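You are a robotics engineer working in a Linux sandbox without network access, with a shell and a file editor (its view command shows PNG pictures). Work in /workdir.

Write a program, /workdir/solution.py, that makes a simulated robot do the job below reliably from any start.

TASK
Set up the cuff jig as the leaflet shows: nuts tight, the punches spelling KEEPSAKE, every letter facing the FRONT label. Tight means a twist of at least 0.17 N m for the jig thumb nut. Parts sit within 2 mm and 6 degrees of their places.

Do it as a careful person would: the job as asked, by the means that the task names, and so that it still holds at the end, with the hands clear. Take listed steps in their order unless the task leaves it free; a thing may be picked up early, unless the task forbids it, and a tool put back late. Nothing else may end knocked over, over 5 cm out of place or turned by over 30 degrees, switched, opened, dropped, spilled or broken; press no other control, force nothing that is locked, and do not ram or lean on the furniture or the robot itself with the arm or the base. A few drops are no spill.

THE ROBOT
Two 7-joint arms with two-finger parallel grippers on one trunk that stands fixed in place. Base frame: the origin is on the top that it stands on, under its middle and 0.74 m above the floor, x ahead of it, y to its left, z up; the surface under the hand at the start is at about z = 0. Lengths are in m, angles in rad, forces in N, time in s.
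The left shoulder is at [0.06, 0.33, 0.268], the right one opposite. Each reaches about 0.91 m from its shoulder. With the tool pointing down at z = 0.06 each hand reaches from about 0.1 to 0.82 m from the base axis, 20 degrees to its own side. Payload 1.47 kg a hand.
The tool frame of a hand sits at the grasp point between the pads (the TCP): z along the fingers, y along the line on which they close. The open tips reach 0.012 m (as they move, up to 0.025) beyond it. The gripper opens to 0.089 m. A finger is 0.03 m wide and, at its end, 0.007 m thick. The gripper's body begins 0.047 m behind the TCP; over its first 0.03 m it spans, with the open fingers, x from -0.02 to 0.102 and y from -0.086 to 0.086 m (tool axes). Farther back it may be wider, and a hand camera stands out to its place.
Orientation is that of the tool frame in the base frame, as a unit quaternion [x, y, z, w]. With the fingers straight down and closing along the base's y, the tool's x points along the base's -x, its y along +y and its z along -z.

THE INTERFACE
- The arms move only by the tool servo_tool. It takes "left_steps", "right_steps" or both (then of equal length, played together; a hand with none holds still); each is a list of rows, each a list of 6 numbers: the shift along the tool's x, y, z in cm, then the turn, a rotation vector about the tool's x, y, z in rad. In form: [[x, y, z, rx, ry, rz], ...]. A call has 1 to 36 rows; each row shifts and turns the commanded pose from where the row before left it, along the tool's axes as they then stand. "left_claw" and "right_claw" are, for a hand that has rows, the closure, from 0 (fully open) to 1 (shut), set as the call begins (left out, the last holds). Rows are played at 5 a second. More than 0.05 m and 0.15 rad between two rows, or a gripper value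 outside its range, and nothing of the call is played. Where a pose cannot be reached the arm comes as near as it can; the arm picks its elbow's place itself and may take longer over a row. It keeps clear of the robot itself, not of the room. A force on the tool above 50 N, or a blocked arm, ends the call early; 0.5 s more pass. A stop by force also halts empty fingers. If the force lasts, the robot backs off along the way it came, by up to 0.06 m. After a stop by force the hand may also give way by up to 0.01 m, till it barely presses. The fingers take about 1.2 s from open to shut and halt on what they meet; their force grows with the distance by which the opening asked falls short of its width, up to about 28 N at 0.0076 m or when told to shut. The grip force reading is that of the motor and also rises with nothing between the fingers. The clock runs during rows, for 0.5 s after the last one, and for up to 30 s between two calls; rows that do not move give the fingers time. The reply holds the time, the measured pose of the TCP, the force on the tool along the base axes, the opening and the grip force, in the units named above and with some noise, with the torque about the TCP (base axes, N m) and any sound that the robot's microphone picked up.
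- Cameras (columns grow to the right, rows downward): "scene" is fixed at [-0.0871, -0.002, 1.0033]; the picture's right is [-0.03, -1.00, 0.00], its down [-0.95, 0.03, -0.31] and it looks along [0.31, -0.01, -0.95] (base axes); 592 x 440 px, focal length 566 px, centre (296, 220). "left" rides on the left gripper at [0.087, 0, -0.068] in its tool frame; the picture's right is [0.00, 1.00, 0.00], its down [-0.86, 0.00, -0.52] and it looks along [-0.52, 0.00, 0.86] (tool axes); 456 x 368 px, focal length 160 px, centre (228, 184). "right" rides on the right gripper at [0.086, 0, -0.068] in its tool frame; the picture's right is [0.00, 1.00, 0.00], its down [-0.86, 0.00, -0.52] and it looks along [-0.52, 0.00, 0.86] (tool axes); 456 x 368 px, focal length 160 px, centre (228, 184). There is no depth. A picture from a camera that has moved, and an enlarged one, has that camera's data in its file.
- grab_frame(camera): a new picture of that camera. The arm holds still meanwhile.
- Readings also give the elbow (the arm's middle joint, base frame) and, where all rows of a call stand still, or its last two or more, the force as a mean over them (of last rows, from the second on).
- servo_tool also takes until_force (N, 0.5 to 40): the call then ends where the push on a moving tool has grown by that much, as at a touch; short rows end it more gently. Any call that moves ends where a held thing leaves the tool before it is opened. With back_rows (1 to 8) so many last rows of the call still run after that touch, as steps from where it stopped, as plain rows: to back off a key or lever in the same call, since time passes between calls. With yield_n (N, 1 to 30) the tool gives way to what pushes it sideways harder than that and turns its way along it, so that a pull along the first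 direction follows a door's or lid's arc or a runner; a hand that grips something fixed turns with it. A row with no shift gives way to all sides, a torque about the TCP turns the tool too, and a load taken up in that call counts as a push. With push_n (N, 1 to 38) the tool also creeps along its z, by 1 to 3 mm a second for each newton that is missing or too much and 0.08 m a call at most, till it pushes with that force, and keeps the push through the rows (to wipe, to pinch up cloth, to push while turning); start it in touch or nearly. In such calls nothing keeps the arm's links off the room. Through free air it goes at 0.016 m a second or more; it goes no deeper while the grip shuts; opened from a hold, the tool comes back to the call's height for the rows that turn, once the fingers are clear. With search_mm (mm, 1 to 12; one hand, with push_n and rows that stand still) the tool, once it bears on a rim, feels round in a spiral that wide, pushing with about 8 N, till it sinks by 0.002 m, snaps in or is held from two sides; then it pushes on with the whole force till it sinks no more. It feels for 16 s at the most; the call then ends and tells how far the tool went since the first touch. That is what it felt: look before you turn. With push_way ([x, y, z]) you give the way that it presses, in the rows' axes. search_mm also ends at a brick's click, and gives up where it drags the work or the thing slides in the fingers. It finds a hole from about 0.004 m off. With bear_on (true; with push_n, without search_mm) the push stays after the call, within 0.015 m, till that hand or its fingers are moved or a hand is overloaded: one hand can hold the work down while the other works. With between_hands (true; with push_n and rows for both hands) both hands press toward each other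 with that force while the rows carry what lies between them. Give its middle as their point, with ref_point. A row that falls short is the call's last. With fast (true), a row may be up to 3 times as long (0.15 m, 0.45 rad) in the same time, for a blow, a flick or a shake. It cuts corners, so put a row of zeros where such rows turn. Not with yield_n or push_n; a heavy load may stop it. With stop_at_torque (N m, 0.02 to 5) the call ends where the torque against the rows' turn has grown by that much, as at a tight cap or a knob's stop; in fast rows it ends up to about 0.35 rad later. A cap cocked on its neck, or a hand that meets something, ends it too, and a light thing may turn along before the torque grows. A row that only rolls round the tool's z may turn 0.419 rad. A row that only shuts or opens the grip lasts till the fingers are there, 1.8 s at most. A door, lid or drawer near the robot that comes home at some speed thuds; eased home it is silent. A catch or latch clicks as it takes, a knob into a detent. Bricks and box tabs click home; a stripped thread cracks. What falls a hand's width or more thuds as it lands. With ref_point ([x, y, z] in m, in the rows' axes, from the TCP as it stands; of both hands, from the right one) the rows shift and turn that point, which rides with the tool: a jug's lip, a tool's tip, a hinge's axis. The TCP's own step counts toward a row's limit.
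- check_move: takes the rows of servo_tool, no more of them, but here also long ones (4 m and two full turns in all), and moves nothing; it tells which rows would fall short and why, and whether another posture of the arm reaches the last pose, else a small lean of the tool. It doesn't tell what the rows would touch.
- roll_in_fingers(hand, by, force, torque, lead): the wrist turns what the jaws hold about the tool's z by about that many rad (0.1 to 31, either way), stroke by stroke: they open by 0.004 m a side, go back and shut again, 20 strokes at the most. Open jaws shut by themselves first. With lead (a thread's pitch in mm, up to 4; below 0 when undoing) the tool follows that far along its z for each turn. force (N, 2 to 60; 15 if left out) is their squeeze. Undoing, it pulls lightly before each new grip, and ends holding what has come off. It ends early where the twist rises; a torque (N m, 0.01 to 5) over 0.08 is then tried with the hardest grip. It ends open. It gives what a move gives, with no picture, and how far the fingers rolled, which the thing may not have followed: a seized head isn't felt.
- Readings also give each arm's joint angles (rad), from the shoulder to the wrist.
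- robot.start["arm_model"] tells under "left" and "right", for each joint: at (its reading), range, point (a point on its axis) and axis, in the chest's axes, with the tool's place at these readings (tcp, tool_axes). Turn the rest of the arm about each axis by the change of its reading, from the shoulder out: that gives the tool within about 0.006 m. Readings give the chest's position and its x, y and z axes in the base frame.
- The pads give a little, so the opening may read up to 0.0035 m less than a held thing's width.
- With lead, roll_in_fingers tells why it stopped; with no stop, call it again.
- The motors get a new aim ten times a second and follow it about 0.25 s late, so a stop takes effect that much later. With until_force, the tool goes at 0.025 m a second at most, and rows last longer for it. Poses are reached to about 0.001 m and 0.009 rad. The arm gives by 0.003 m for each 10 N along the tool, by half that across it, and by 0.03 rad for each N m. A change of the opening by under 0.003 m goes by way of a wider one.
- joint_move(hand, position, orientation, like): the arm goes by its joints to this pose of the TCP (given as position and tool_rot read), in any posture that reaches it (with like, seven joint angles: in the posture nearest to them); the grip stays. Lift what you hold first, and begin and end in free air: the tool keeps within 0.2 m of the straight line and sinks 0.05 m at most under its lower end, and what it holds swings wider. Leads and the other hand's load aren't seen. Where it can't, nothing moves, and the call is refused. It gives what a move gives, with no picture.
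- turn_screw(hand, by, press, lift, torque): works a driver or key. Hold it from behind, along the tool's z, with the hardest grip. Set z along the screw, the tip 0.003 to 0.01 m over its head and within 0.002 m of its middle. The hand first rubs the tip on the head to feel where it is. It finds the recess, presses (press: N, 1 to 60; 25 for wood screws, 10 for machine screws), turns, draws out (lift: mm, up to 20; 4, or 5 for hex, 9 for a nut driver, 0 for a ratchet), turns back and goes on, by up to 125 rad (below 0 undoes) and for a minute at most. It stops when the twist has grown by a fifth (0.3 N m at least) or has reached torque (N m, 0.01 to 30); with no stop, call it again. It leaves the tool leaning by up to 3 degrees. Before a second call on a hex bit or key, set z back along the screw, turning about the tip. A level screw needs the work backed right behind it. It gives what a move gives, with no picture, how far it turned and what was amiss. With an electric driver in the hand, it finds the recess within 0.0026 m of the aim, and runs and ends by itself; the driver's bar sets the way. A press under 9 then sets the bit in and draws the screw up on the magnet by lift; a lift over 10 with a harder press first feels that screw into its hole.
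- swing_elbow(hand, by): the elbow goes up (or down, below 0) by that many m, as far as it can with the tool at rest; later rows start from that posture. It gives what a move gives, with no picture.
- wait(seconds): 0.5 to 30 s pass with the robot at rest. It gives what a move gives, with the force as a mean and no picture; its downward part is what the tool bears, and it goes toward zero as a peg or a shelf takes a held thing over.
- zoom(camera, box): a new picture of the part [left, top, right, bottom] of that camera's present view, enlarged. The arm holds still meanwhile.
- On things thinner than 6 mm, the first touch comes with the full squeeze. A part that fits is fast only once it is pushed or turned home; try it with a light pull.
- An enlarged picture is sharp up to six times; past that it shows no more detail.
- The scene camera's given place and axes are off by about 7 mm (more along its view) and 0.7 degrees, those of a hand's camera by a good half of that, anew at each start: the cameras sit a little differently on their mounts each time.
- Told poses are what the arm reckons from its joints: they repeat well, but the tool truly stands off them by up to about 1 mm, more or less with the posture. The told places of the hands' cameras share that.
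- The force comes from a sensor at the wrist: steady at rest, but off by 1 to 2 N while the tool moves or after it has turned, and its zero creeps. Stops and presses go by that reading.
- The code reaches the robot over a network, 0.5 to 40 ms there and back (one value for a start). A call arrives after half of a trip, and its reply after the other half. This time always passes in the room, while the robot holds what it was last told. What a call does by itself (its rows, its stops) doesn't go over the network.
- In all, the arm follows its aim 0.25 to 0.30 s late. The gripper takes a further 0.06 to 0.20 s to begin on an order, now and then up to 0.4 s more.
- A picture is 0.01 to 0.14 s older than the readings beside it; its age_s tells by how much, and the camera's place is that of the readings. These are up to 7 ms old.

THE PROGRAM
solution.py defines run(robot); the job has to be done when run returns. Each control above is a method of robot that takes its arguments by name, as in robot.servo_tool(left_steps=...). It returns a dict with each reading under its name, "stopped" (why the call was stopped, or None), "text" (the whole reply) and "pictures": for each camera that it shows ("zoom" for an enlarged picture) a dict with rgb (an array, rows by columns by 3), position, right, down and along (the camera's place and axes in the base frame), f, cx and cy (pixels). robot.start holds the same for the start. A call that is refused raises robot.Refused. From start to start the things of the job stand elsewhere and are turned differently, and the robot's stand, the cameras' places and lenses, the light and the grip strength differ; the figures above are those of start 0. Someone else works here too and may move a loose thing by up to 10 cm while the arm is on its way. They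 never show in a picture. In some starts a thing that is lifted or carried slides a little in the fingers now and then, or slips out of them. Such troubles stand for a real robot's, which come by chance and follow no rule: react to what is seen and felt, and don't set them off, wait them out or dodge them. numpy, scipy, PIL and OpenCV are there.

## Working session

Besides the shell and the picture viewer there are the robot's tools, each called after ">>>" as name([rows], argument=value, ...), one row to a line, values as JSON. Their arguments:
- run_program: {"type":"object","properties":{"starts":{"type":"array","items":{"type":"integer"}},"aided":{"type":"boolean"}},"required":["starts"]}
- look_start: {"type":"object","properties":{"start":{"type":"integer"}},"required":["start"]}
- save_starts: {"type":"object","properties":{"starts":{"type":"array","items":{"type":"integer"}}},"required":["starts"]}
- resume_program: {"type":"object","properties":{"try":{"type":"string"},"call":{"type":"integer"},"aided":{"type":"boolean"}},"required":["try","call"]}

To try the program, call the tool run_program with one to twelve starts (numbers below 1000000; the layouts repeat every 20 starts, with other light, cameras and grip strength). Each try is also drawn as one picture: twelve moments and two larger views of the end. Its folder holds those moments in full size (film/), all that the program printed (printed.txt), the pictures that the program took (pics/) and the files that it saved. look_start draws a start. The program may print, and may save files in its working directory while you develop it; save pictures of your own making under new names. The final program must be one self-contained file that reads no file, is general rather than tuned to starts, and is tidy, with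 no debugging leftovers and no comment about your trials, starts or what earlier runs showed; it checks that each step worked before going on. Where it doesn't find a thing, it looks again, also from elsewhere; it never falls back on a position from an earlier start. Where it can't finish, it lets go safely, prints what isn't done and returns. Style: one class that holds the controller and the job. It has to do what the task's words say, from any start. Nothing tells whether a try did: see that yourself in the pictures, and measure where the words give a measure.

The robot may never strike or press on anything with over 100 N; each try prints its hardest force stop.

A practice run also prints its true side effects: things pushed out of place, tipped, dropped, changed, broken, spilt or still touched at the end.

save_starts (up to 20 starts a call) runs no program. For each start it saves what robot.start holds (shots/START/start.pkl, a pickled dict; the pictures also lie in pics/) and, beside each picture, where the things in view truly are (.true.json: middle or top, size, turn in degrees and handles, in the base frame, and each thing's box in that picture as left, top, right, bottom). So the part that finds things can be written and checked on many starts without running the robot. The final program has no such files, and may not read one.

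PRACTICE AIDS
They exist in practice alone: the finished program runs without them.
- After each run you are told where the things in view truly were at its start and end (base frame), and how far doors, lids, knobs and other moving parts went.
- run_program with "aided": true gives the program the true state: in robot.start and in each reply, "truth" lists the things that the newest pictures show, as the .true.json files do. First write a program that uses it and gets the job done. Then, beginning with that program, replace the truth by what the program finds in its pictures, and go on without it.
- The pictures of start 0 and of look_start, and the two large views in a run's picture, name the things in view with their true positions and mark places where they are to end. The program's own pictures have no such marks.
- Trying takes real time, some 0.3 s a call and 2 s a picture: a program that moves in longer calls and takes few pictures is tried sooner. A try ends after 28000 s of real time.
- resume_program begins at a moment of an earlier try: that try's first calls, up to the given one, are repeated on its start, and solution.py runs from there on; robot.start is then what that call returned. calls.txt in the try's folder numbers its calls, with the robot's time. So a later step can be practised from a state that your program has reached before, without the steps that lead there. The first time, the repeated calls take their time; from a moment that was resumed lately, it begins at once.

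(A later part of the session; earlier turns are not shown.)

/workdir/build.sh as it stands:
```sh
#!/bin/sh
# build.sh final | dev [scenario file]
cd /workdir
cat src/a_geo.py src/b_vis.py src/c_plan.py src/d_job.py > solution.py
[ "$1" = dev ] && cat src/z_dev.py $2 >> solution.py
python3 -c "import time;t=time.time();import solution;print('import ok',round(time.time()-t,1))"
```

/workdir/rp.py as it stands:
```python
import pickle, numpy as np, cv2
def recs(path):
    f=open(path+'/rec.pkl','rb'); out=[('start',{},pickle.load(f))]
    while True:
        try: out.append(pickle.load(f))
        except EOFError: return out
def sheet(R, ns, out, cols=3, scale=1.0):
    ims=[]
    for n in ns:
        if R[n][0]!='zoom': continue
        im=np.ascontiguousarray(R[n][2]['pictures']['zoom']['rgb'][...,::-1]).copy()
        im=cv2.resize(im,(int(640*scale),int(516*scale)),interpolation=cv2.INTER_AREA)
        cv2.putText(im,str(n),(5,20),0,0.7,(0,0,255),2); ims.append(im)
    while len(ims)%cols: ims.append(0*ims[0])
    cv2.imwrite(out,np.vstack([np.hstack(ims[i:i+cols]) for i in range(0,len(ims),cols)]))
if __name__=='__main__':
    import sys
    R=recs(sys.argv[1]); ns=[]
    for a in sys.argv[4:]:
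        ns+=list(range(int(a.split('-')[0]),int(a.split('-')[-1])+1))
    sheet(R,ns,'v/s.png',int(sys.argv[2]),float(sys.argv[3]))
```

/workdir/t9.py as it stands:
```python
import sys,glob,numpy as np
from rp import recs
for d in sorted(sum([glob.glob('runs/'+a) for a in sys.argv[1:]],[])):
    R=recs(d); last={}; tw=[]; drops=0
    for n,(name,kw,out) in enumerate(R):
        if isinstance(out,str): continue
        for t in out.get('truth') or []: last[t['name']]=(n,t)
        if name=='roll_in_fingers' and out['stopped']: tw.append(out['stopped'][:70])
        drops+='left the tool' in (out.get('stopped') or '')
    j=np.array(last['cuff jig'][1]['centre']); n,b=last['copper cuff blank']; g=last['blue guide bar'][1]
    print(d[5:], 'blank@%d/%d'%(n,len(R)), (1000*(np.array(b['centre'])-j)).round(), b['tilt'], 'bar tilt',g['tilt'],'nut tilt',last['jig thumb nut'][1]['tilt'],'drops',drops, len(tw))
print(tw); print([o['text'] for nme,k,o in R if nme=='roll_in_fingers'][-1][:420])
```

```bash
cd /workdir && python3 t9.py '031*' | cut -c1-300; sed -n '274,280p;305,310p;336,372p' runs/031_start23/log.txt | grep -v 'zoom$' | sed -E 's/ +/ /g; s/array//g' | cut -c1-260
```

```text
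031_start23 blank@721/722 [ 0.  1. -6.] 0 bar tilt 0 nut tilt 0 drops 1 2
031_start47 blank@584/585 [ 0.  0. -6.] 0 bar tilt 0 nut tilt 0 drops 2 2
031_start81 blank@877/878 [ 0.  0. -6.] 0 bar tilt 0 nut tilt 0 drops 6 2
['the twist at the wrist rose to the torque asked for', 'the twist at the wrist rose to the torque asked for']
t: 1182.6
left_position: [0.2003, -0.1631, 0.092]
left_tool_rot: [-0.392, 0.92, -0.003, 0.005]
left_force: [-0.1, -0.2, -0.1]
left_mean force: [-0.19, -0.37, -0.05]
left_torque: [0.04, -0.02, -0.06]
left_gripper_width: 0.0352
left_gripper_force: 0.1
left_joint angles: [0.653, 0.403, 0.684, 2.042, -0.367, 0.808, -0.782]
left_elbow: [0.161, 0.211, 0.522]
right_position: [0.3635, -0.1832, 0.8134]
right_tool_rot: [0.264,
 seated guide bar -> False [-142. 156. 61.9 -0.4 -90. -0.4] cpu 0.0
>> mount guide bar call 203
 plan guide bar -> ('grasp', ([ 5.1, -0. , 19.1, -178.5, 0. , 23.5]), 'jig', ([ 0., 0., 44., 0., 0., 180.])) cpu 0.4
 pick guide bar -> False cpu 0.0
 . 204 servo r t 380.6 [355.8 22.2 267.3 -9.9 15. -0.1] w 88.4 F [-1.1, 1.4, 0.1] 
>> locate jig call 204
 . 205 servo r t 381.4 [356. 22.1 272.7 -9.8 15. -0. ] w 88.4 F [-0.9, 1.2, -0.4] 
 seated guide bar -> False [-142. 156.2 62.1 -0.3 -90. -0.3] cpu 0.0
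>> mount guide bar call 225
 plan guide bar -> ('grasp', ([ 5.1, 0. , 19.1, -0. , -165. , -0. ]), 'jig', ([ 0., 0., 44., 0., 0., 180.])) cpu 0.5
 pick guide bar -> False cpu 0.0
 . 226 servo r t 425.3 [356.1 22.4 266.7 -9.9 14.9 0.1] w 88.4 F [-0.9, 1.0, 0.1] 
>> locate jig call 226
 seated guide bar -> False [-141.8 156.2 61.9 -0.6 -90. -0.6] cpu 0.0
>> mount guide bar call 247
 plan guide bar -> ('grasp', ([ 19.7, 0. , 19.7, -0. , -135. , -0. ]), None, ([380. , 54. , 17.9, -0. , -0. , -90. ])) cpu 1.8
 . 248 servo r t 471.1 [355.8 22. 285.6 -9.9 15. 0.1] w 88.4 F [-0.8, 1.4, -0.1] 
 . 249 joint r t 473.8 [356.4 41.5 285.2 -90.6 -45.2 0.2] w 88.4 F [-2.2, 0.2, -0.4] 
 . 250 servo r t 475.3 [356.5 41.4 285.1 -90.6 -45.2 0.2] w 35.3 F [-2.3, 0.1, -0.5] 
 . 251 servo r t 480.7 [356.1 41.7 166.4 -90.1 -44.7 -0.7] w 35.3 F [0.2, 0.4, 0.3] 
 track guide bar -> [355.8 21.4 114.2 -69.7 -69. -69.7] [0.83] ERR [-0.2 -0.6 0.2] tilt 90/90.0 cpu 0.1
 . 255 servo r t 481.9 [355.8 41.3 157.9 -91.3 -44.7 0.2] w 35.3 F [0.3, 0.0, -0.1] 
 settle -> None [-0.2 0.3 0. 0.3 -0.1 -0.6] cpu 0.0
 . 256 servo r t 483.9 [355.5 40.2 133.4 -90.7 -45.3 0.2] w 35.3 F [-0.4, 0.0, 0.3] 
 . 257 servo r t 485.6 [355.8 41. 133.7 -90.8 -45.1 0.1] w 25.9 F [0.0, 0.8, 0.0] 
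 pick guide bar -> True cpu 0.2
 . 258 servo r t 486.4 [356. 40.6 140.8 -90.6 -45.2 -0. ] w 25.9 F [-0.2, -0.6, -2.5] 
 . 259 servo r t 493.4 [379.8 34.6 222.1 -89.4 44.7 0.3] w 25.9 F [1.7, -0.7, -2.3] 
 . 260 servo r t 499.6 [379.8 35. 83.3 -91. 45. -0.5] w 25.9 F [0.0, 0.0, -2.4] 
 carry guide bar -> None cpu 0.1
 sight guide bar -> [2] [0.65, 0.68, 0.64, 0.46, 0.37, 0.29, 0.32, 0.35, 0.35, 0.4, 0.42, 0.29, 0.27, 0.65] slid [ 1.6 0. 0. -0. -0.7 0. ] ERR [-0.1 0.3 0.8] tilt 0/0.8 cpu 1.3
 . 263 servo r t 503.4 [379.8 33.5 41.7 -89.7 45.8 0.3] w 25.9 F [-0.2, 0.1, -2.8] 
 settle -> None [-0.2 0.1 -0.5 0.1 -0.2 0.1] cpu 0.0
 sight guide bar -> [2] [0.63, 0.55, 0.53, 0.33, 0.33, 0.35, 0.36, 0.42, 0.38, 0.44, 0.45, 0.37, 0.33, 0.61] slid [ 1.2 0. 0.6 0. -0.4 0. ] ERR [-0.1 1.2 -0.3] tilt 1/0.4 cpu 1.6
 . 266 servo r t 505.9 [379.8 33.5 43.6 -89.8 45.8 0.4] w 25.9 F [0.1, 0.1, -2.4] 
 . 267 servo r t 506.7 [379.9 33.1 42.8 -90.2 45.1 -0.4] w 25.9 F [0.0, -0.2, -2.1] 
 . 268 servo r t 507.4 [381. 33.1 43.8 -89.6 45.5 0.6] w 25.9 F [-0.2, -0.1, -2.5] 
 . 269 servo r t 508.2 [379.8 33.6 42.3 -90. 45.4 -0.2] w 25.9 F [0.0, -0.1, -2.3] 
 settle -> None [-0.2 0.2 -0.8 -0. 0.1 0.1] cpu 0.0
 . 270 servo r t 509.8 [379.4 33.9 37.3 -90. 45.1 0. ] w 25.9 F [-0.1, 0.0, -1.9] T [-0.04, -0.02, -0.03] q [0.543, 0.323, 0.166, 2.375, 1.751, 0.539, -2.512] stopped in row 3 (right hand): the force on the tool changed by as much as was asked; the commanded p
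 lower [ 380. 33.4 37.1 -100.6 -100.6 -42.1] -> 0.20520209448861237 cpu 0.0
 put guide bar -> [380. 54. 17.9 -0. -0. -90. ] cpu 3.1
 . 271 servo r t 511.0 [379.4 34. 37.4 -89.8 45.1 0.1] w 34.4 F [0.1, 0.0, 0.0] 
```

```bash
cd /workdir && ./build.sh final && cp solution.py sol_032.py && cp -r src src_v6 && awk 'length>120' solution.py | wc -l; wc -l solution.py; grep -n -E 'print\(|open\(|pickle|truth' solution.py; python3 -m pyflakes solution.py 2>&1 | head
```

```text
import ok 1.0
0
1640 solution.py
1621:            print(f"Stopped: {trouble}. Not done:",
python3.13: No module named pyflakes
```

>>> run_program(starts=[100,101,102,103,104,105,106,107,108,109], aided=false)

```text
start 100: the program ran to its end; ended at 1345 s after 562 calls; force stops 0; side effects: none; picture: runs/032_start100/film.png
truly, at the start (base frame, m): copper cuff blank middle [0.335, -0.12, 0.021], turned -90.0 degrees; blue guide bar middle [0.315, -0.356, 0.018], turned -71.0 degrees; cuff punch middle [0.26, 0.113, 0.047], turned -90.0 degrees; cuff punch middle [0.2, 0.147, 0.047], turned -90.0 degrees; cuff punch middle [0.26, 0.045, 0.047], turned -90.0 degrees; cuff punch middle [0.2, 0.079, 0.047], turned -90.0 degrees; cuff punch middle [0.26, 0.147, 0.047], turned -90.0 degrees; cuff punch middle [0.2, 0.113, 0.047], turned -90.0 degrees; cuff punch middle [0.2, 0.045, 0.047], turned -90.0 degrees; cuff punch middle [0.26, 0.079, 0.047], turned -90.0 degrees; jig thumb nut middle [0.235, -0.29, 0.015], turned -90.0 degrees; jig thumb nut middle [0.235, -0.355, 0.015], turned -90.0 degrees; cuff jig leaflet middle [0.542, -0.069, 0.133], turned -89.0 degrees; grey work board middle [0.275, -0.12, 0.015], turned -90.0 degrees; cuff jig middle [0.2,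 -0.12, 0.042], turned -90.0 degrees
truly, at the end (base frame, m): blue guide bar middle [0.203, -0.124, 0.052], turned -89.0 degrees; cuff punch middle [0.204, -0.159, 0.072], turned -89.0 degrees; cuff punch middle [0.204, -0.173, 0.072], turned -89.0 degrees; cuff punch middle [0.202, -0.089, 0.072], turned -88.0 degrees; cuff punch middle [0.203, -0.117, 0.072], turned -88.0 degrees; cuff punch middle [0.203, -0.131, 0.072], turned -89.0 degrees; cuff punch middle [0.203, -0.145, 0.072], turned -89.0 degrees; cuff punch middle [0.202, -0.075, 0.072], turned -89.0 degrees; cuff punch middle [0.202, -0.103, 0.072], turned -89.0 degrees; jig thumb nut middle [0.202, -0.031, 0.069], turned 17.0 degrees; jig thumb nut middle [0.204, -0.215, 0.069], turned -3.0 degrees; cuff jig middle [0.203, -0.123, 0.042], turned -89.0 degrees; grey work board middle [0.275, -0.12, 0.015], turned -90.0 degrees; cuff jig leaflet middle [0.542, -0.069, 0.133], turned -89.0 degrees

start 101: the program ran to its end; ended at 1429 s after 610 calls; force stops 0; side effects: none; picture: runs/032_start101/film.png
truly, at the start (base frame, m): copper cuff blank middle [0.335, -0.07, 0.021], turned -90.0 degrees; blue guide bar middle [0.39, -0.25, 0.026], turned -90.0 degrees; cuff punch middle [0.26, 0.163, 0.047], turned -90.0 degrees; cuff punch middle [0.2, 0.197, 0.047], turned -90.0 degrees; cuff punch middle [0.26, 0.095, 0.047], turned -90.0 degrees; cuff punch middle [0.2, 0.129, 0.047], turned -90.0 degrees; cuff punch middle [0.26, 0.197, 0.047], turned -90.0 degrees; cuff punch middle [0.2, 0.163, 0.047], turned -90.0 degrees; cuff punch middle [0.2, 0.095, 0.047], turned -90.0 degrees; cuff punch middle [0.26, 0.129, 0.047], turned -90.0 degrees; jig thumb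 nut middle [0.235, -0.24, 0.015], turned -90.0 degrees; jig thumb nut middle [0.235, -0.305, 0.015], turned -90.0 degrees; cuff jig leaflet middle [0.539, -0.059, 0.133], turned -89.0 degrees; grey work board middle [0.275, -0.07, 0.015], turned -90.0 degrees; cuff jig middle [0.2, -0.07, 0.042], turned -90.0 degrees
truly, at the end (base frame, m): copper cuff blank middle [0.2, -0.072, 0.036], turned -88.0 degrees; blue guide bar middle [0.199, -0.072, 0.052], turned -88.0 degrees; cuff punch middle [0.201, -0.107, 0.072], turned -88.0 degrees; cuff punch middle [0.201, -0.121, 0.072], turned -88.0 degrees; cuff punch middle [0.197, -0.037, 0.072], turned -88.0 degrees; cuff punch middle [0.199, -0.065, 0.072], turned -87.0 degrees; cuff punch middle [0.199, -0.078, 0.072], turned -88.0 degrees; cuff punch middle [0.2, -0.093, 0.072], turned -88.0 degrees; cuff punch middle [0.197, -0.023, 0.072], turned -88.0 degrees; cuff punch middle [0.198, -0.051, 0.072], turned -87.0 degrees; jig thumb nut middle [0.203, -0.164, 0.069], turned 1.0 degrees; jig thumb nut middle [0.196, 0.02, 0.069], turned 147.0 degrees; cuff jig middle [0.2, -0.072, 0.042], turned -88.0 degrees; grey work board middle [0.275, -0.07, 0.015], turned -90.0 degrees; cuff jig leaflet middle [0.539, -0.059, 0.133], turned -89.0 degrees

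start 102: the program ran to its end; ended at 2285 s after 1072 calls; force stops 0; side effects: none; picture: runs/032_start102/film.png
truly, at the start (base frame, m): copper cuff blank middle [0.335, -0.12, 0.021], turned -90.0 degrees; blue guide bar middle [0.352, -0.399, 0.018], turned -90.0 degrees; cuff punch middle [0.26, 0.113, 0.047], turned -90.0 degrees; cuff punch middle [0.2, 0.147, 0.047], turned -90.0 degrees; cuff punch middle [0.26, 0.045, 0.047], turned -90.0 degrees; cuff punch middle [0.2, 0.079, 0.047], turned -90.0 degrees; cuff punch middle [0.26, 0.147, 0.047], turned -90.0 degrees; cuff punch middle [0.2, 0.113, 0.047], turned -90.0 degrees; cuff punch middle [0.2, 0.045, 0.047], turned -90.0 degrees; cuff punch middle [0.26, 0.079, 0.047], turned -90.0 degrees; jig thumb nut middle [0.221, -0.291, 0.015], turned -64.0 degrees; jig thumb nut middle [0.235, -0.355, 0.015], turned -90.0 degrees; cuff jig leaflet middle [0.536, -0.106, 0.133], turned -91.0 degrees; grey work board middle [0.275, -0.12, 0.015], turned -90.0 degrees; cuff jig middle [0.2, -0.12, 0.042], turned -90.0 degrees
truly, at the end (base frame, m): copper cuff blank middle [0.2, -0.12, 0.036], turned -90.0 degrees; blue guide bar middle [0.2, -0.119, 0.052], turned -90.0 degrees; cuff punch middle [0.26, 0.113, 0.047], turned -90.0 degrees; cuff punch middle [0.2, 0.147, 0.047], turned -90.0 degrees; cuff punch middle [0.199, -0.084, 0.072], turned -90.0 degrees; cuff punch middle [0.2, -0.112, 0.072], turned -90.0 degrees; cuff punch middle [0.2, -0.126, 0.072], turned -89.0 degrees; cuff punch middle [0.186, 0.001, 0.013], turned -91.0 degrees; cuff punch middle [0.2, -0.07, 0.072], turned -90.0 degrees; cuff punch middle [0.2, -0.099, 0.072], turned -90.0 degrees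; jig thumb nut middle [0.2, -0.028, 0.069], turned 12.0 degrees; jig thumb nut middle [0.2, -0.212, 0.069], turned -91.0 degrees; cuff jig leaflet middle [0.536, -0.106, 0.133], turned -91.0 degrees; grey work board middle [0.275, -0.12, 0.015], turned -90.0 degrees; cuff jig middle [0.2, -0.12, 0.042], turned -90.0 degrees
Stopped: the punch 6 (A) was not found. Not done: mount punch 6 (A), mount punch 7 (K), mount punch 8 (E)

start 103: the program ran to its end; ended at 2468 s after 1161 calls; force stops 0; side effects: none; picture: runs/032_start103/film.png
truly, at the start (base frame, m): copper cuff blank middle [0.335, -0.12, 0.021], turned -90.0 degrees; blue guide bar middle [0.438, -0.333, 0.01], turned -89.0 degrees; cuff punch middle [0.26, 0.113, 0.047], turned -90.0 degrees; cuff punch middle [0.2, 0.147, 0.047], turned -90.0 degrees; cuff punch middle [0.26, 0.045, 0.047], turned -90.0 degrees; cuff punch middle [0.2, 0.079, 0.047], turned -90.0 degrees; cuff punch middle [0.26, 0.147, 0.047], turned -90.0 degrees; cuff punch middle [0.2, 0.113, 0.047], turned -90.0 degrees; cuff punch middle [0.2, 0.045, 0.047], turned -90.0 degrees; cuff punch middle [0.26, 0.079, 0.047], turned -90.0 degrees; jig thumb nut middle [0.232, -0.266, 0.015], turned -105.0 degrees; jig thumb nut middle [0.218, -0.345, 0.015], turned 103.0 degrees; cuff jig leaflet middle [0.546, -0.118, 0.133], turned -89.0 degrees; grey work board middle [0.275, -0.12, 0.015], turned -90.0 degrees; cuff jig middle [0.2, -0.12, 0.042], turned -90.0 degrees
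truly, at the end (base frame, m): copper cuff blank middle [0.197, -0.122, 0.036], turned 91.0 degrees; blue guide bar middle [0.198, -0.123, 0.052], turned 91.0 degrees; cuff punch middle [0.198, -0.158, 0.072], turned -89.0 degrees; cuff punch middle [0.199, -0.173, 0.072], turned -89.0 degrees; cuff punch middle [0.197, -0.088, 0.072], turned -89.0 degrees; cuff punch middle [0.198, -0.116, 0.072], turned -89.0 degrees; cuff punch middle [0.198, -0.13, 0.072], turned -89.0 degrees; cuff punch middle [0.198, -0.145, 0.072], turned -88.0 degrees; cuff punch middle [0.197, -0.074, 0.072], turned -89.0 degrees; cuff punch middle [0.197, -0.102, 0.072], turned -89.0 degrees; jig thumb nut middle [0.199, -0.215, 0.069], turned -112.0 degrees; jig thumb nut middle [0.196, -0.031, 0.069], turned 9.0 degrees; cuff jig middle [0.198, -0.123, 0.042], turned -89.0 degrees; grey work board middle [0.275, -0.12, 0.015], turned -90.0 degrees; cuff jig leaflet middle [0.546, -0.118, 0.133], turned -89.0 degrees

start 104: the program ran to its end; ended at 1548 s after 674 calls; force stops 0; side effects: none; picture: runs/032_start104/film.png
truly, at the start (base frame, m): copper cuff blank middle [0.335, -0.12, 0.021], turned -90.0 degrees; blue guide bar middle [0.313, -0.315, 0.018], turned -76.0 degrees; cuff punch middle [0.26, 0.113, 0.047], turned -90.0 degrees; cuff punch middle [0.2, 0.147, 0.047], turned -90.0 degrees; cuff punch middle [0.26, 0.045, 0.047], turned -90.0 degrees; cuff punch middle [0.2, 0.079, 0.047], turned -90.0 degrees; cuff punch middle [0.26, 0.147, 0.047], turned -90.0 degrees; cuff punch middle [0.2, 0.113, 0.047], turned -90.0 degrees; cuff punch middle [0.2, 0.045, 0.047], turned -90.0 degrees; cuff punch middle [0.26, 0.079, 0.047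], turned -90.0 degrees; jig thumb nut middle [0.235, -0.29, 0.015], turned -90.0 degrees; jig thumb nut middle [0.235, -0.355, 0.015], turned -90.0 degrees; cuff jig leaflet middle [0.537, -0.082, 0.133], turned -91.0 degrees; grey work board middle [0.275, -0.12, 0.015], turned -90.0 degrees; cuff jig middle [0.2, -0.12, 0.042], turned -90.0 degrees
truly, at the end (base frame, m): copper cuff blank middle [0.196, -0.12, 0.036], turned -88.0 degrees; blue guide bar middle [0.196, -0.12, 0.052], turned 92.0 degrees; cuff punch middle [0.198, -0.155, 0.072], turned -88.0 degrees; cuff punch middle [0.198, -0.169, 0.072], turned -88.0 degrees; cuff punch middle [0.195, -0.085, 0.072], turned -88.0 degrees; cuff punch middle [0.196, -0.113, 0.072], turned -88.0 degrees; cuff punch middle [0.197, -0.127, 0.072], turned -88.0 degrees; cuff punch middle [0.197, -0.141, 0.072], turned -88.0 degrees; cuff punch middle [0.195, -0.071, 0.072], turned -88.0 degrees; cuff punch middle [0.196, -0.099, 0.072], turned -89.0 degrees; jig thumb nut middle [0.199, -0.212, 0.069], turned 178.0 degrees; jig thumb nut middle [0.193, -0.028, 0.069], turned 124.0 degrees; cuff jig middle [0.196, -0.12, 0.042], turned -88.0 degrees; grey work board middle [0.275, -0.12, 0.015], turned -90.0 degrees; cuff jig leaflet middle [0.537, -0.082, 0.133], turned -91.0 degrees

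start 105: the program ran to its end; ended at 1404 s after 605 calls; force stops 0; side effects: none; picture: runs/032_start105/film.png
truly, at the start (base frame, m): copper cuff blank middle [0.335, -0.07, 0.021], turned -90.0 degrees; blue guide bar middle [0.355, -0.317, 0.022], turned -68.0 degrees; cuff punch middle [0.26, 0.163, 0.047], turned -90.0 degrees; cuff punch middle [0.2, 0.197, 0.047], turned -90.0 degrees; cuff punch middle [0.26, 0.095, 0.047], turned -90.0 degrees; cuff punch middle [0.2, 0.129, 0.047], turned -90.0 degrees; cuff punch middle [0.26, 0.197, 0.047], turned -90.0 degrees; cuff punch middle [0.2, 0.163, 0.047], turned -90.0 degrees; cuff punch middle [0.2, 0.095, 0.047], turned -90.0 degrees; cuff punch middle [0.26, 0.129, 0.047], turned -90.0 degrees; jig thumb nut middle [0.248, -0.212, 0.015], turned 152.0 degrees; jig thumb nut middle [0.235, -0.305, 0.015], turned -90.0 degrees; cuff jig leaflet middle [0.548, -0.033, 0.133], turned -91.0 degrees; grey work board middle [0.275, -0.07, 0.015], turned -90.0 degrees; cuff jig middle [0.2, -0.07, 0.042], turned -90.0 degrees
truly, at the end (base frame, m): copper cuff blank middle [0.201, -0.072, 0.036], turned -90.0 degrees; blue guide bar middle [0.201, -0.072, 0.052], turned 91.0 degrees; cuff punch middle [0.201, -0.107, 0.072], turned -89.0 degrees; cuff punch middle [0.201, -0.121, 0.072], turned -90.0 degrees; cuff punch middle [0.2, -0.037, 0.072], turned -89.0 degrees; cuff punch middle [0.201, -0.065, 0.072], turned -90.0 degrees; cuff punch middle [0.201, -0.079, 0.072], turned -89.0 degrees; cuff punch middle [0.201, -0.094, 0.072], turned -89.0 degrees; cuff punch middle [0.201, -0.023, 0.072], turned -89.0 degrees; cuff punch middle [0.201, -0.051, 0.072],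 turned -89.0 degrees; jig thumb nut middle [0.2, 0.02, 0.069], turned -119.0 degrees; jig thumb nut middle [0.201, -0.164, 0.069], turned -27.0 degrees; cuff jig middle [0.201, -0.072, 0.042], turned -90.0 degrees; grey work board middle [0.275, -0.07, 0.015], turned -90.0 degrees; cuff jig leaflet middle [0.548, -0.033, 0.133], turned -91.0 degrees

start 106: the program ran to its end; ended at 1206 s after 502 calls; force stops 0; side effects: none; picture: runs/032_start106/film.png
truly, at the start (base frame, m): copper cuff blank middle [0.335, -0.12, 0.021], turned -90.0 degrees; blue guide bar middle [0.394, -0.346, 0.026], turned 101.0 degrees; cuff punch middle [0.26, 0.113, 0.047], turned -90.0 degrees; cuff punch middle [0.2, 0.147, 0.047], turned -90.0 degrees; cuff punch middle [0.26, 0.045, 0.047], turned -90.0 degrees; cuff punch middle [0.2, 0.079, 0.047], turned -90.0 degrees; cuff punch middle [0.26, 0.147, 0.047], turned -90.0 degrees; cuff punch middle [0.2, 0.113, 0.047], turned -90.0 degrees; cuff punch middle [0.2, 0.045, 0.047], turned -90.0 degrees; cuff punch middle [0.26, 0.079, 0.047], turned -90.0 degrees; jig thumb nut middle [0.235, -0.29, 0.015], turned -90.0 degrees; jig thumb nut middle [0.235, -0.355, 0.015], turned -90.0 degrees; cuff jig leaflet middle [0.542, -0.12, 0.133], turned -90.0 degrees; grey work board middle [0.275, -0.12, 0.015], turned -90.0 degrees; cuff jig middle [0.2, -0.12, 0.042], turned -90.0 degrees
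truly, at the end (base frame, m): copper cuff blank middle [0.2, -0.12, 0.036], turned 90.0 degrees; blue guide bar middle [0.199, -0.121, 0.052], turned 90.0 degrees; cuff punch middle [0.2, -0.156, 0.072], turned -90.0 degrees; cuff punch middle [0.199, -0.169, 0.072], turned -90.0 degrees; cuff punch middle [0.2, -0.086, 0.072], turned -90.0 degrees; cuff punch middle [0.199, -0.113, 0.072], turned -90.0 degrees; cuff punch middle [0.2, -0.128, 0.072], turned -90.0 degrees; cuff punch middle [0.2, -0.142, 0.072], turned -90.0 degrees; cuff punch middle [0.2, -0.072, 0.072], turned -90.0 degrees; cuff punch middle [0.199, -0.1, 0.072], turned -90.0 degrees; jig thumb nut middle [0.2, -0.028, 0.069], turned 118.0 degrees; jig thumb nut middle [0.199, -0.212, 0.069], turned -84.0 degrees; cuff jig middle [0.2, -0.12, 0.042], turned -90.0 degrees; grey work board middle [0.275, -0.12, 0.015], turned -90.0 degrees; cuff jig leaflet middle [0.542, -0.12, 0.133], turned -90.0 degrees

start 107: the program ran to its end; ended at 1154 s after 478 calls; force stops 0; side effects: none; picture: runs/032_start107/film.png
truly, at the start (base frame, m): copper cuff blank middle [0.335, -0.12, 0.021], turned -90.0 degrees; blue guide bar middle [0.38, -0.408, 0.018], turned -2.0 degrees; cuff punch middle [0.26, 0.113, 0.047], turned -90.0 degrees; cuff punch middle [0.2, 0.147, 0.047], turned -90.0 degrees; cuff punch middle [0.26, 0.045, 0.047], turned -90.0 degrees; cuff punch middle [0.2, 0.079, 0.047], turned -90.0 degrees; cuff punch middle [0.26, 0.147, 0.047], turned -90.0 degrees; cuff punch middle [0.2, 0.113, 0.047], turned -90.0 degrees; cuff punch middle [0.2, 0.045, 0.047], turned -90.0 degrees; cuff punch middle [0.26, 0.079, 0.047], turned -90.0 degrees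; jig thumb nut middle [0.245, -0.257, 0.015], turned -178.0 degrees; jig thumb nut middle [0.235, -0.355, 0.015], turned -90.0 degrees; cuff jig leaflet middle [0.544, -0.13, 0.133], turned -92.0 degrees; grey work board middle [0.275, -0.12, 0.015], turned -90.0 degrees; cuff jig middle [0.2, -0.12, 0.042], turned -90.0 degrees
truly, at the end (base frame, m): copper cuff blank middle [0.2, -0.121, 0.036], turned 90.0 degrees; blue guide bar middle [0.2, -0.12, 0.052], turned 90.0 degrees; cuff punch middle [0.199, -0.155, 0.072], turned -90.0 degrees; cuff punch middle [0.2, -0.169, 0.072], turned -90.0 degrees; cuff punch middle [0.2, -0.085, 0.072], turned -91.0 degrees; cuff punch middle [0.2, -0.113, 0.072], turned -90.0 degrees; cuff punch middle [0.2, -0.127, 0.072], turned -90.0 degrees; cuff punch middle [0.2, -0.141, 0.072], turned -90.0 degrees; cuff punch middle [0.2, -0.071, 0.072], turned -90.0 degrees; cuff punch middle [0.2, -0.099, 0.072], turned -90.0 degrees; jig thumb nut middle [0.2, -0.212, 0.069], turned -168.0 degrees; jig thumb nut middle [0.2, -0.028, 0.069], turned 167.0 degrees; cuff jig middle [0.2, -0.12, 0.042], turned -90.0 degrees; grey work board middle [0.275, -0.12, 0.015], turned -90.0 degrees; cuff jig leaflet middle [0.544, -0.13, 0.133], turned -92.0 degrees

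start 108: the program ran to its end; ended at 1101 s after 470 calls; force stops 0; side effects: none; picture: runs/032_start108/film.png
truly, at the start (base frame, m): copper cuff blank middle [0.385, -0.12, 0.021], turned -90.0 degrees; blue guide bar middle [0.396, -0.401, 0.022], turned -113.0 degrees; cuff punch middle [0.31, 0.113, 0.047], turned -90.0 degrees; cuff punch middle [0.25, 0.147, 0.047], turned -90.0 degrees; cuff punch middle [0.31, 0.045, 0.047], turned -90.0 degrees; cuff punch middle [0.25, 0.079, 0.047], turned -90.0 degrees; cuff punch middle [0.31, 0.147, 0.047], turned -90.0 degrees; cuff punch middle [0.25, 0.113, 0.047], turned -90.0 degrees; cuff punch middle [0.25, 0.045, 0.047], turned -90.0 degrees; cuff punch middle [0.31, 0.079, 0.047], turned -90.0 degrees; jig thumb nut middle [0.302, -0.26, 0.015], turned 143.0 degrees; jig thumb nut middle [0.29, -0.329, 0.015], turned 168.0 degrees; cuff jig leaflet middle [0.6, -0.108, 0.133], turned -90.0 degrees; grey work board middle [0.325, -0.12, 0.015], turned -90.0 degrees; cuff jig middle [0.25, -0.12, 0.042], turned -90.0 degrees
truly, at the end (base frame, m): copper cuff blank middle [0.251, -0.119, 0.036], turned -90.0 degrees; blue guide bar middle [0.251, -0.119, 0.052], turned 90.0 degrees; cuff punch middle [0.251, -0.154, 0.072], turned -90.0 degrees; cuff punch middle [0.25, -0.168, 0.072], turned -90.0 degrees; cuff punch middle [0.25, -0.084, 0.072], turned -90.0 degrees; cuff punch middle [0.25, -0.112, 0.072], turned -90.0 degrees; cuff punch middle [0.251, -0.126, 0.072], turned -90.0 degrees; cuff punch middle [0.25, -0.14, 0.072], turned -90.0 degrees; cuff punch middle [0.251, -0.07, 0.072], turned -90.0 degrees; cuff punch middle [0.25, -0.098, 0.072], turned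 -90.0 degrees; jig thumb nut middle [0.25, -0.212, 0.069], turned 140.0 degrees; jig thumb nut middle [0.251, -0.028, 0.069], turned 137.0 degrees; cuff jig middle [0.25, -0.12, 0.042], turned -90.0 degrees; grey work board middle [0.325, -0.12, 0.015], turned -90.0 degrees; cuff jig leaflet middle [0.6, -0.108, 0.133], turned -90.0 degrees

start 109: the program ran to its end; ended at 1210 s after 475 calls; force stops 0; side effects: none; picture: runs/032_start109/film.png
truly, at the start (base frame, m): copper cuff blank middle [0.335, -0.12, 0.021], turned -90.0 degrees; blue guide bar middle [0.315, -0.414, 0.018], turned 8.0 degrees; cuff punch middle [0.26, 0.113, 0.047], turned -90.0 degrees; cuff punch middle [0.2, 0.147, 0.047], turned -90.0 degrees; cuff punch middle [0.26, 0.045, 0.047], turned -90.0 degrees; cuff punch middle [0.2, 0.079, 0.047], turned -90.0 degrees; cuff punch middle [0.26, 0.147, 0.047], turned -90.0 degrees; cuff punch middle [0.2, 0.113, 0.047], turned -90.0 degrees; cuff punch middle [0.2, 0.045, 0.047], turned -90.0 degrees; cuff punch middle [0.26, 0.079, 0.047], turned -90.0 degrees; jig thumb nut middle [0.235, -0.29, 0.015], turned -90.0 degrees; jig thumb nut middle [0.218, -0.351, 0.015], turned 128.0 degrees; cuff jig leaflet middle [0.54, -0.117, 0.133], turned -91.0 degrees; grey work board middle [0.275, -0.12, 0.015], turned -90.0 degrees; cuff jig middle [0.2, -0.12, 0.042], turned -90.0 degrees
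truly, at the end (base frame, m): copper cuff blank middle [0.2, -0.119, 0.036], turned -90.0 degrees; blue guide bar middle [0.2, -0.12, 0.052], turned 90.0 degrees; cuff punch middle [0.199, -0.154, 0.072], turned -90.0 degrees; cuff punch middle [0.199, -0.168, 0.072], turned -90.0 degrees; cuff punch middle [0.2, -0.085, 0.072], turned -90.0 degrees; cuff punch middle [0.2, -0.113, 0.072], turned -89.0 degrees; cuff punch middle [0.2, -0.126, 0.072], turned -90.0 degrees; cuff punch middle [0.2, -0.14, 0.072], turned -90.0 degrees; cuff punch middle [0.2, -0.071, 0.072], turned -90.0 degrees; cuff punch middle [0.2, -0.098, 0.072], turned -90.0 degrees; jig thumb nut middle [0.2, -0.212, 0.069], turned -96.0 degrees; jig thumb nut middle [0.2, -0.028, 0.069], turned -31.0 degrees; cuff jig middle [0.2, -0.12, 0.042], turned -90.0 degrees; grey work board middle [0.275, -0.12, 0.015], turned -90.0 degrees; cuff jig leaflet middle [0.54, -0.117, 0.133], turned -91.0 degrees
```

View /workdir/runs/032_start102/film.png

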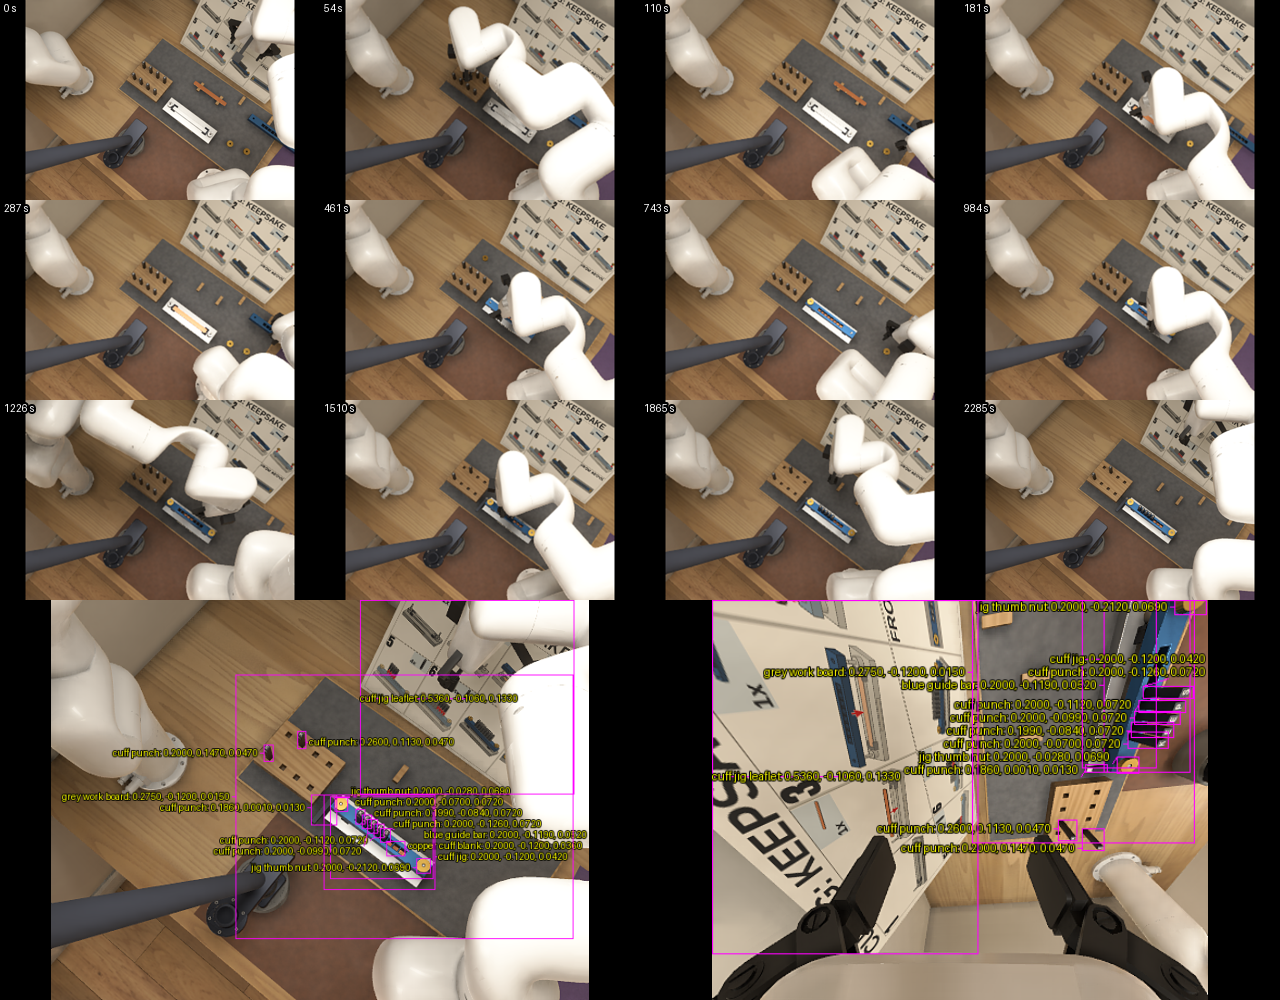

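```bash
cd /workdir; ls runs/032_start102/pics | wc -l; ls runs/032_start102/pics | sed -n '400,404p'; cat runs/032_start102/pics/$(ls runs/032_start102/pics | grep json | sed -n 200p) | cut -c1-400; echo; sed -n '500,503p' runs/032_start102/calls.txt
```

```text
832
403_zoom.png
405_zoom.json
405_zoom.png
412_zoom.json
412_zoom.png
{"position": [0.3814, -0.3486, 0.0794], "right": [-0.7084, -0.7058, -0.0021], "down": [-0.3422, 0.3409, 0.8756], "along": [-0.6172, 0.6211, -0.483], "f": 752.9, "cx": 218.6, "cy": 42.5, "age_s": 0.045}

500 1197.6 s servo_tool
501 1198.8 s servo_tool
502 1200.3 s servo_tool
503 1201.1 s servo_tool
```

```bash
cd /workdir && cmp solution.py sol_032.py && echo same && wc -l solution.py src/*.py && ls runs | tail -15 && cat runs/032_start102/printed.txt && ls runs/032_start102 && ls runs/032_start102/pics | wc -l
```

```text
same
  1640 solution.py
   235 src/a_geo.py
   432 src/b_vis.py
   124 src/c_plan.py
   849 src/d_job.py
     4 src/s_one.py
     5 src/s_res.py
     3 src/s_survey.py
    93 src/z_dev.py
  3385 total
030_start63
030_start83
031_start23
031_start47
031_start81
032_start100
032_start101
032_start102
032_start103
032_start104
032_start105
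032_start106
032_start107
032_start108
032_start109
Stopped: the punch 6 (A) was not found. Not done: mount punch 6 (A), mount punch 7 (K), mount punch 8 (E)
calls.txt
film
film.png
pics
printed.txt
solution.py
832
```

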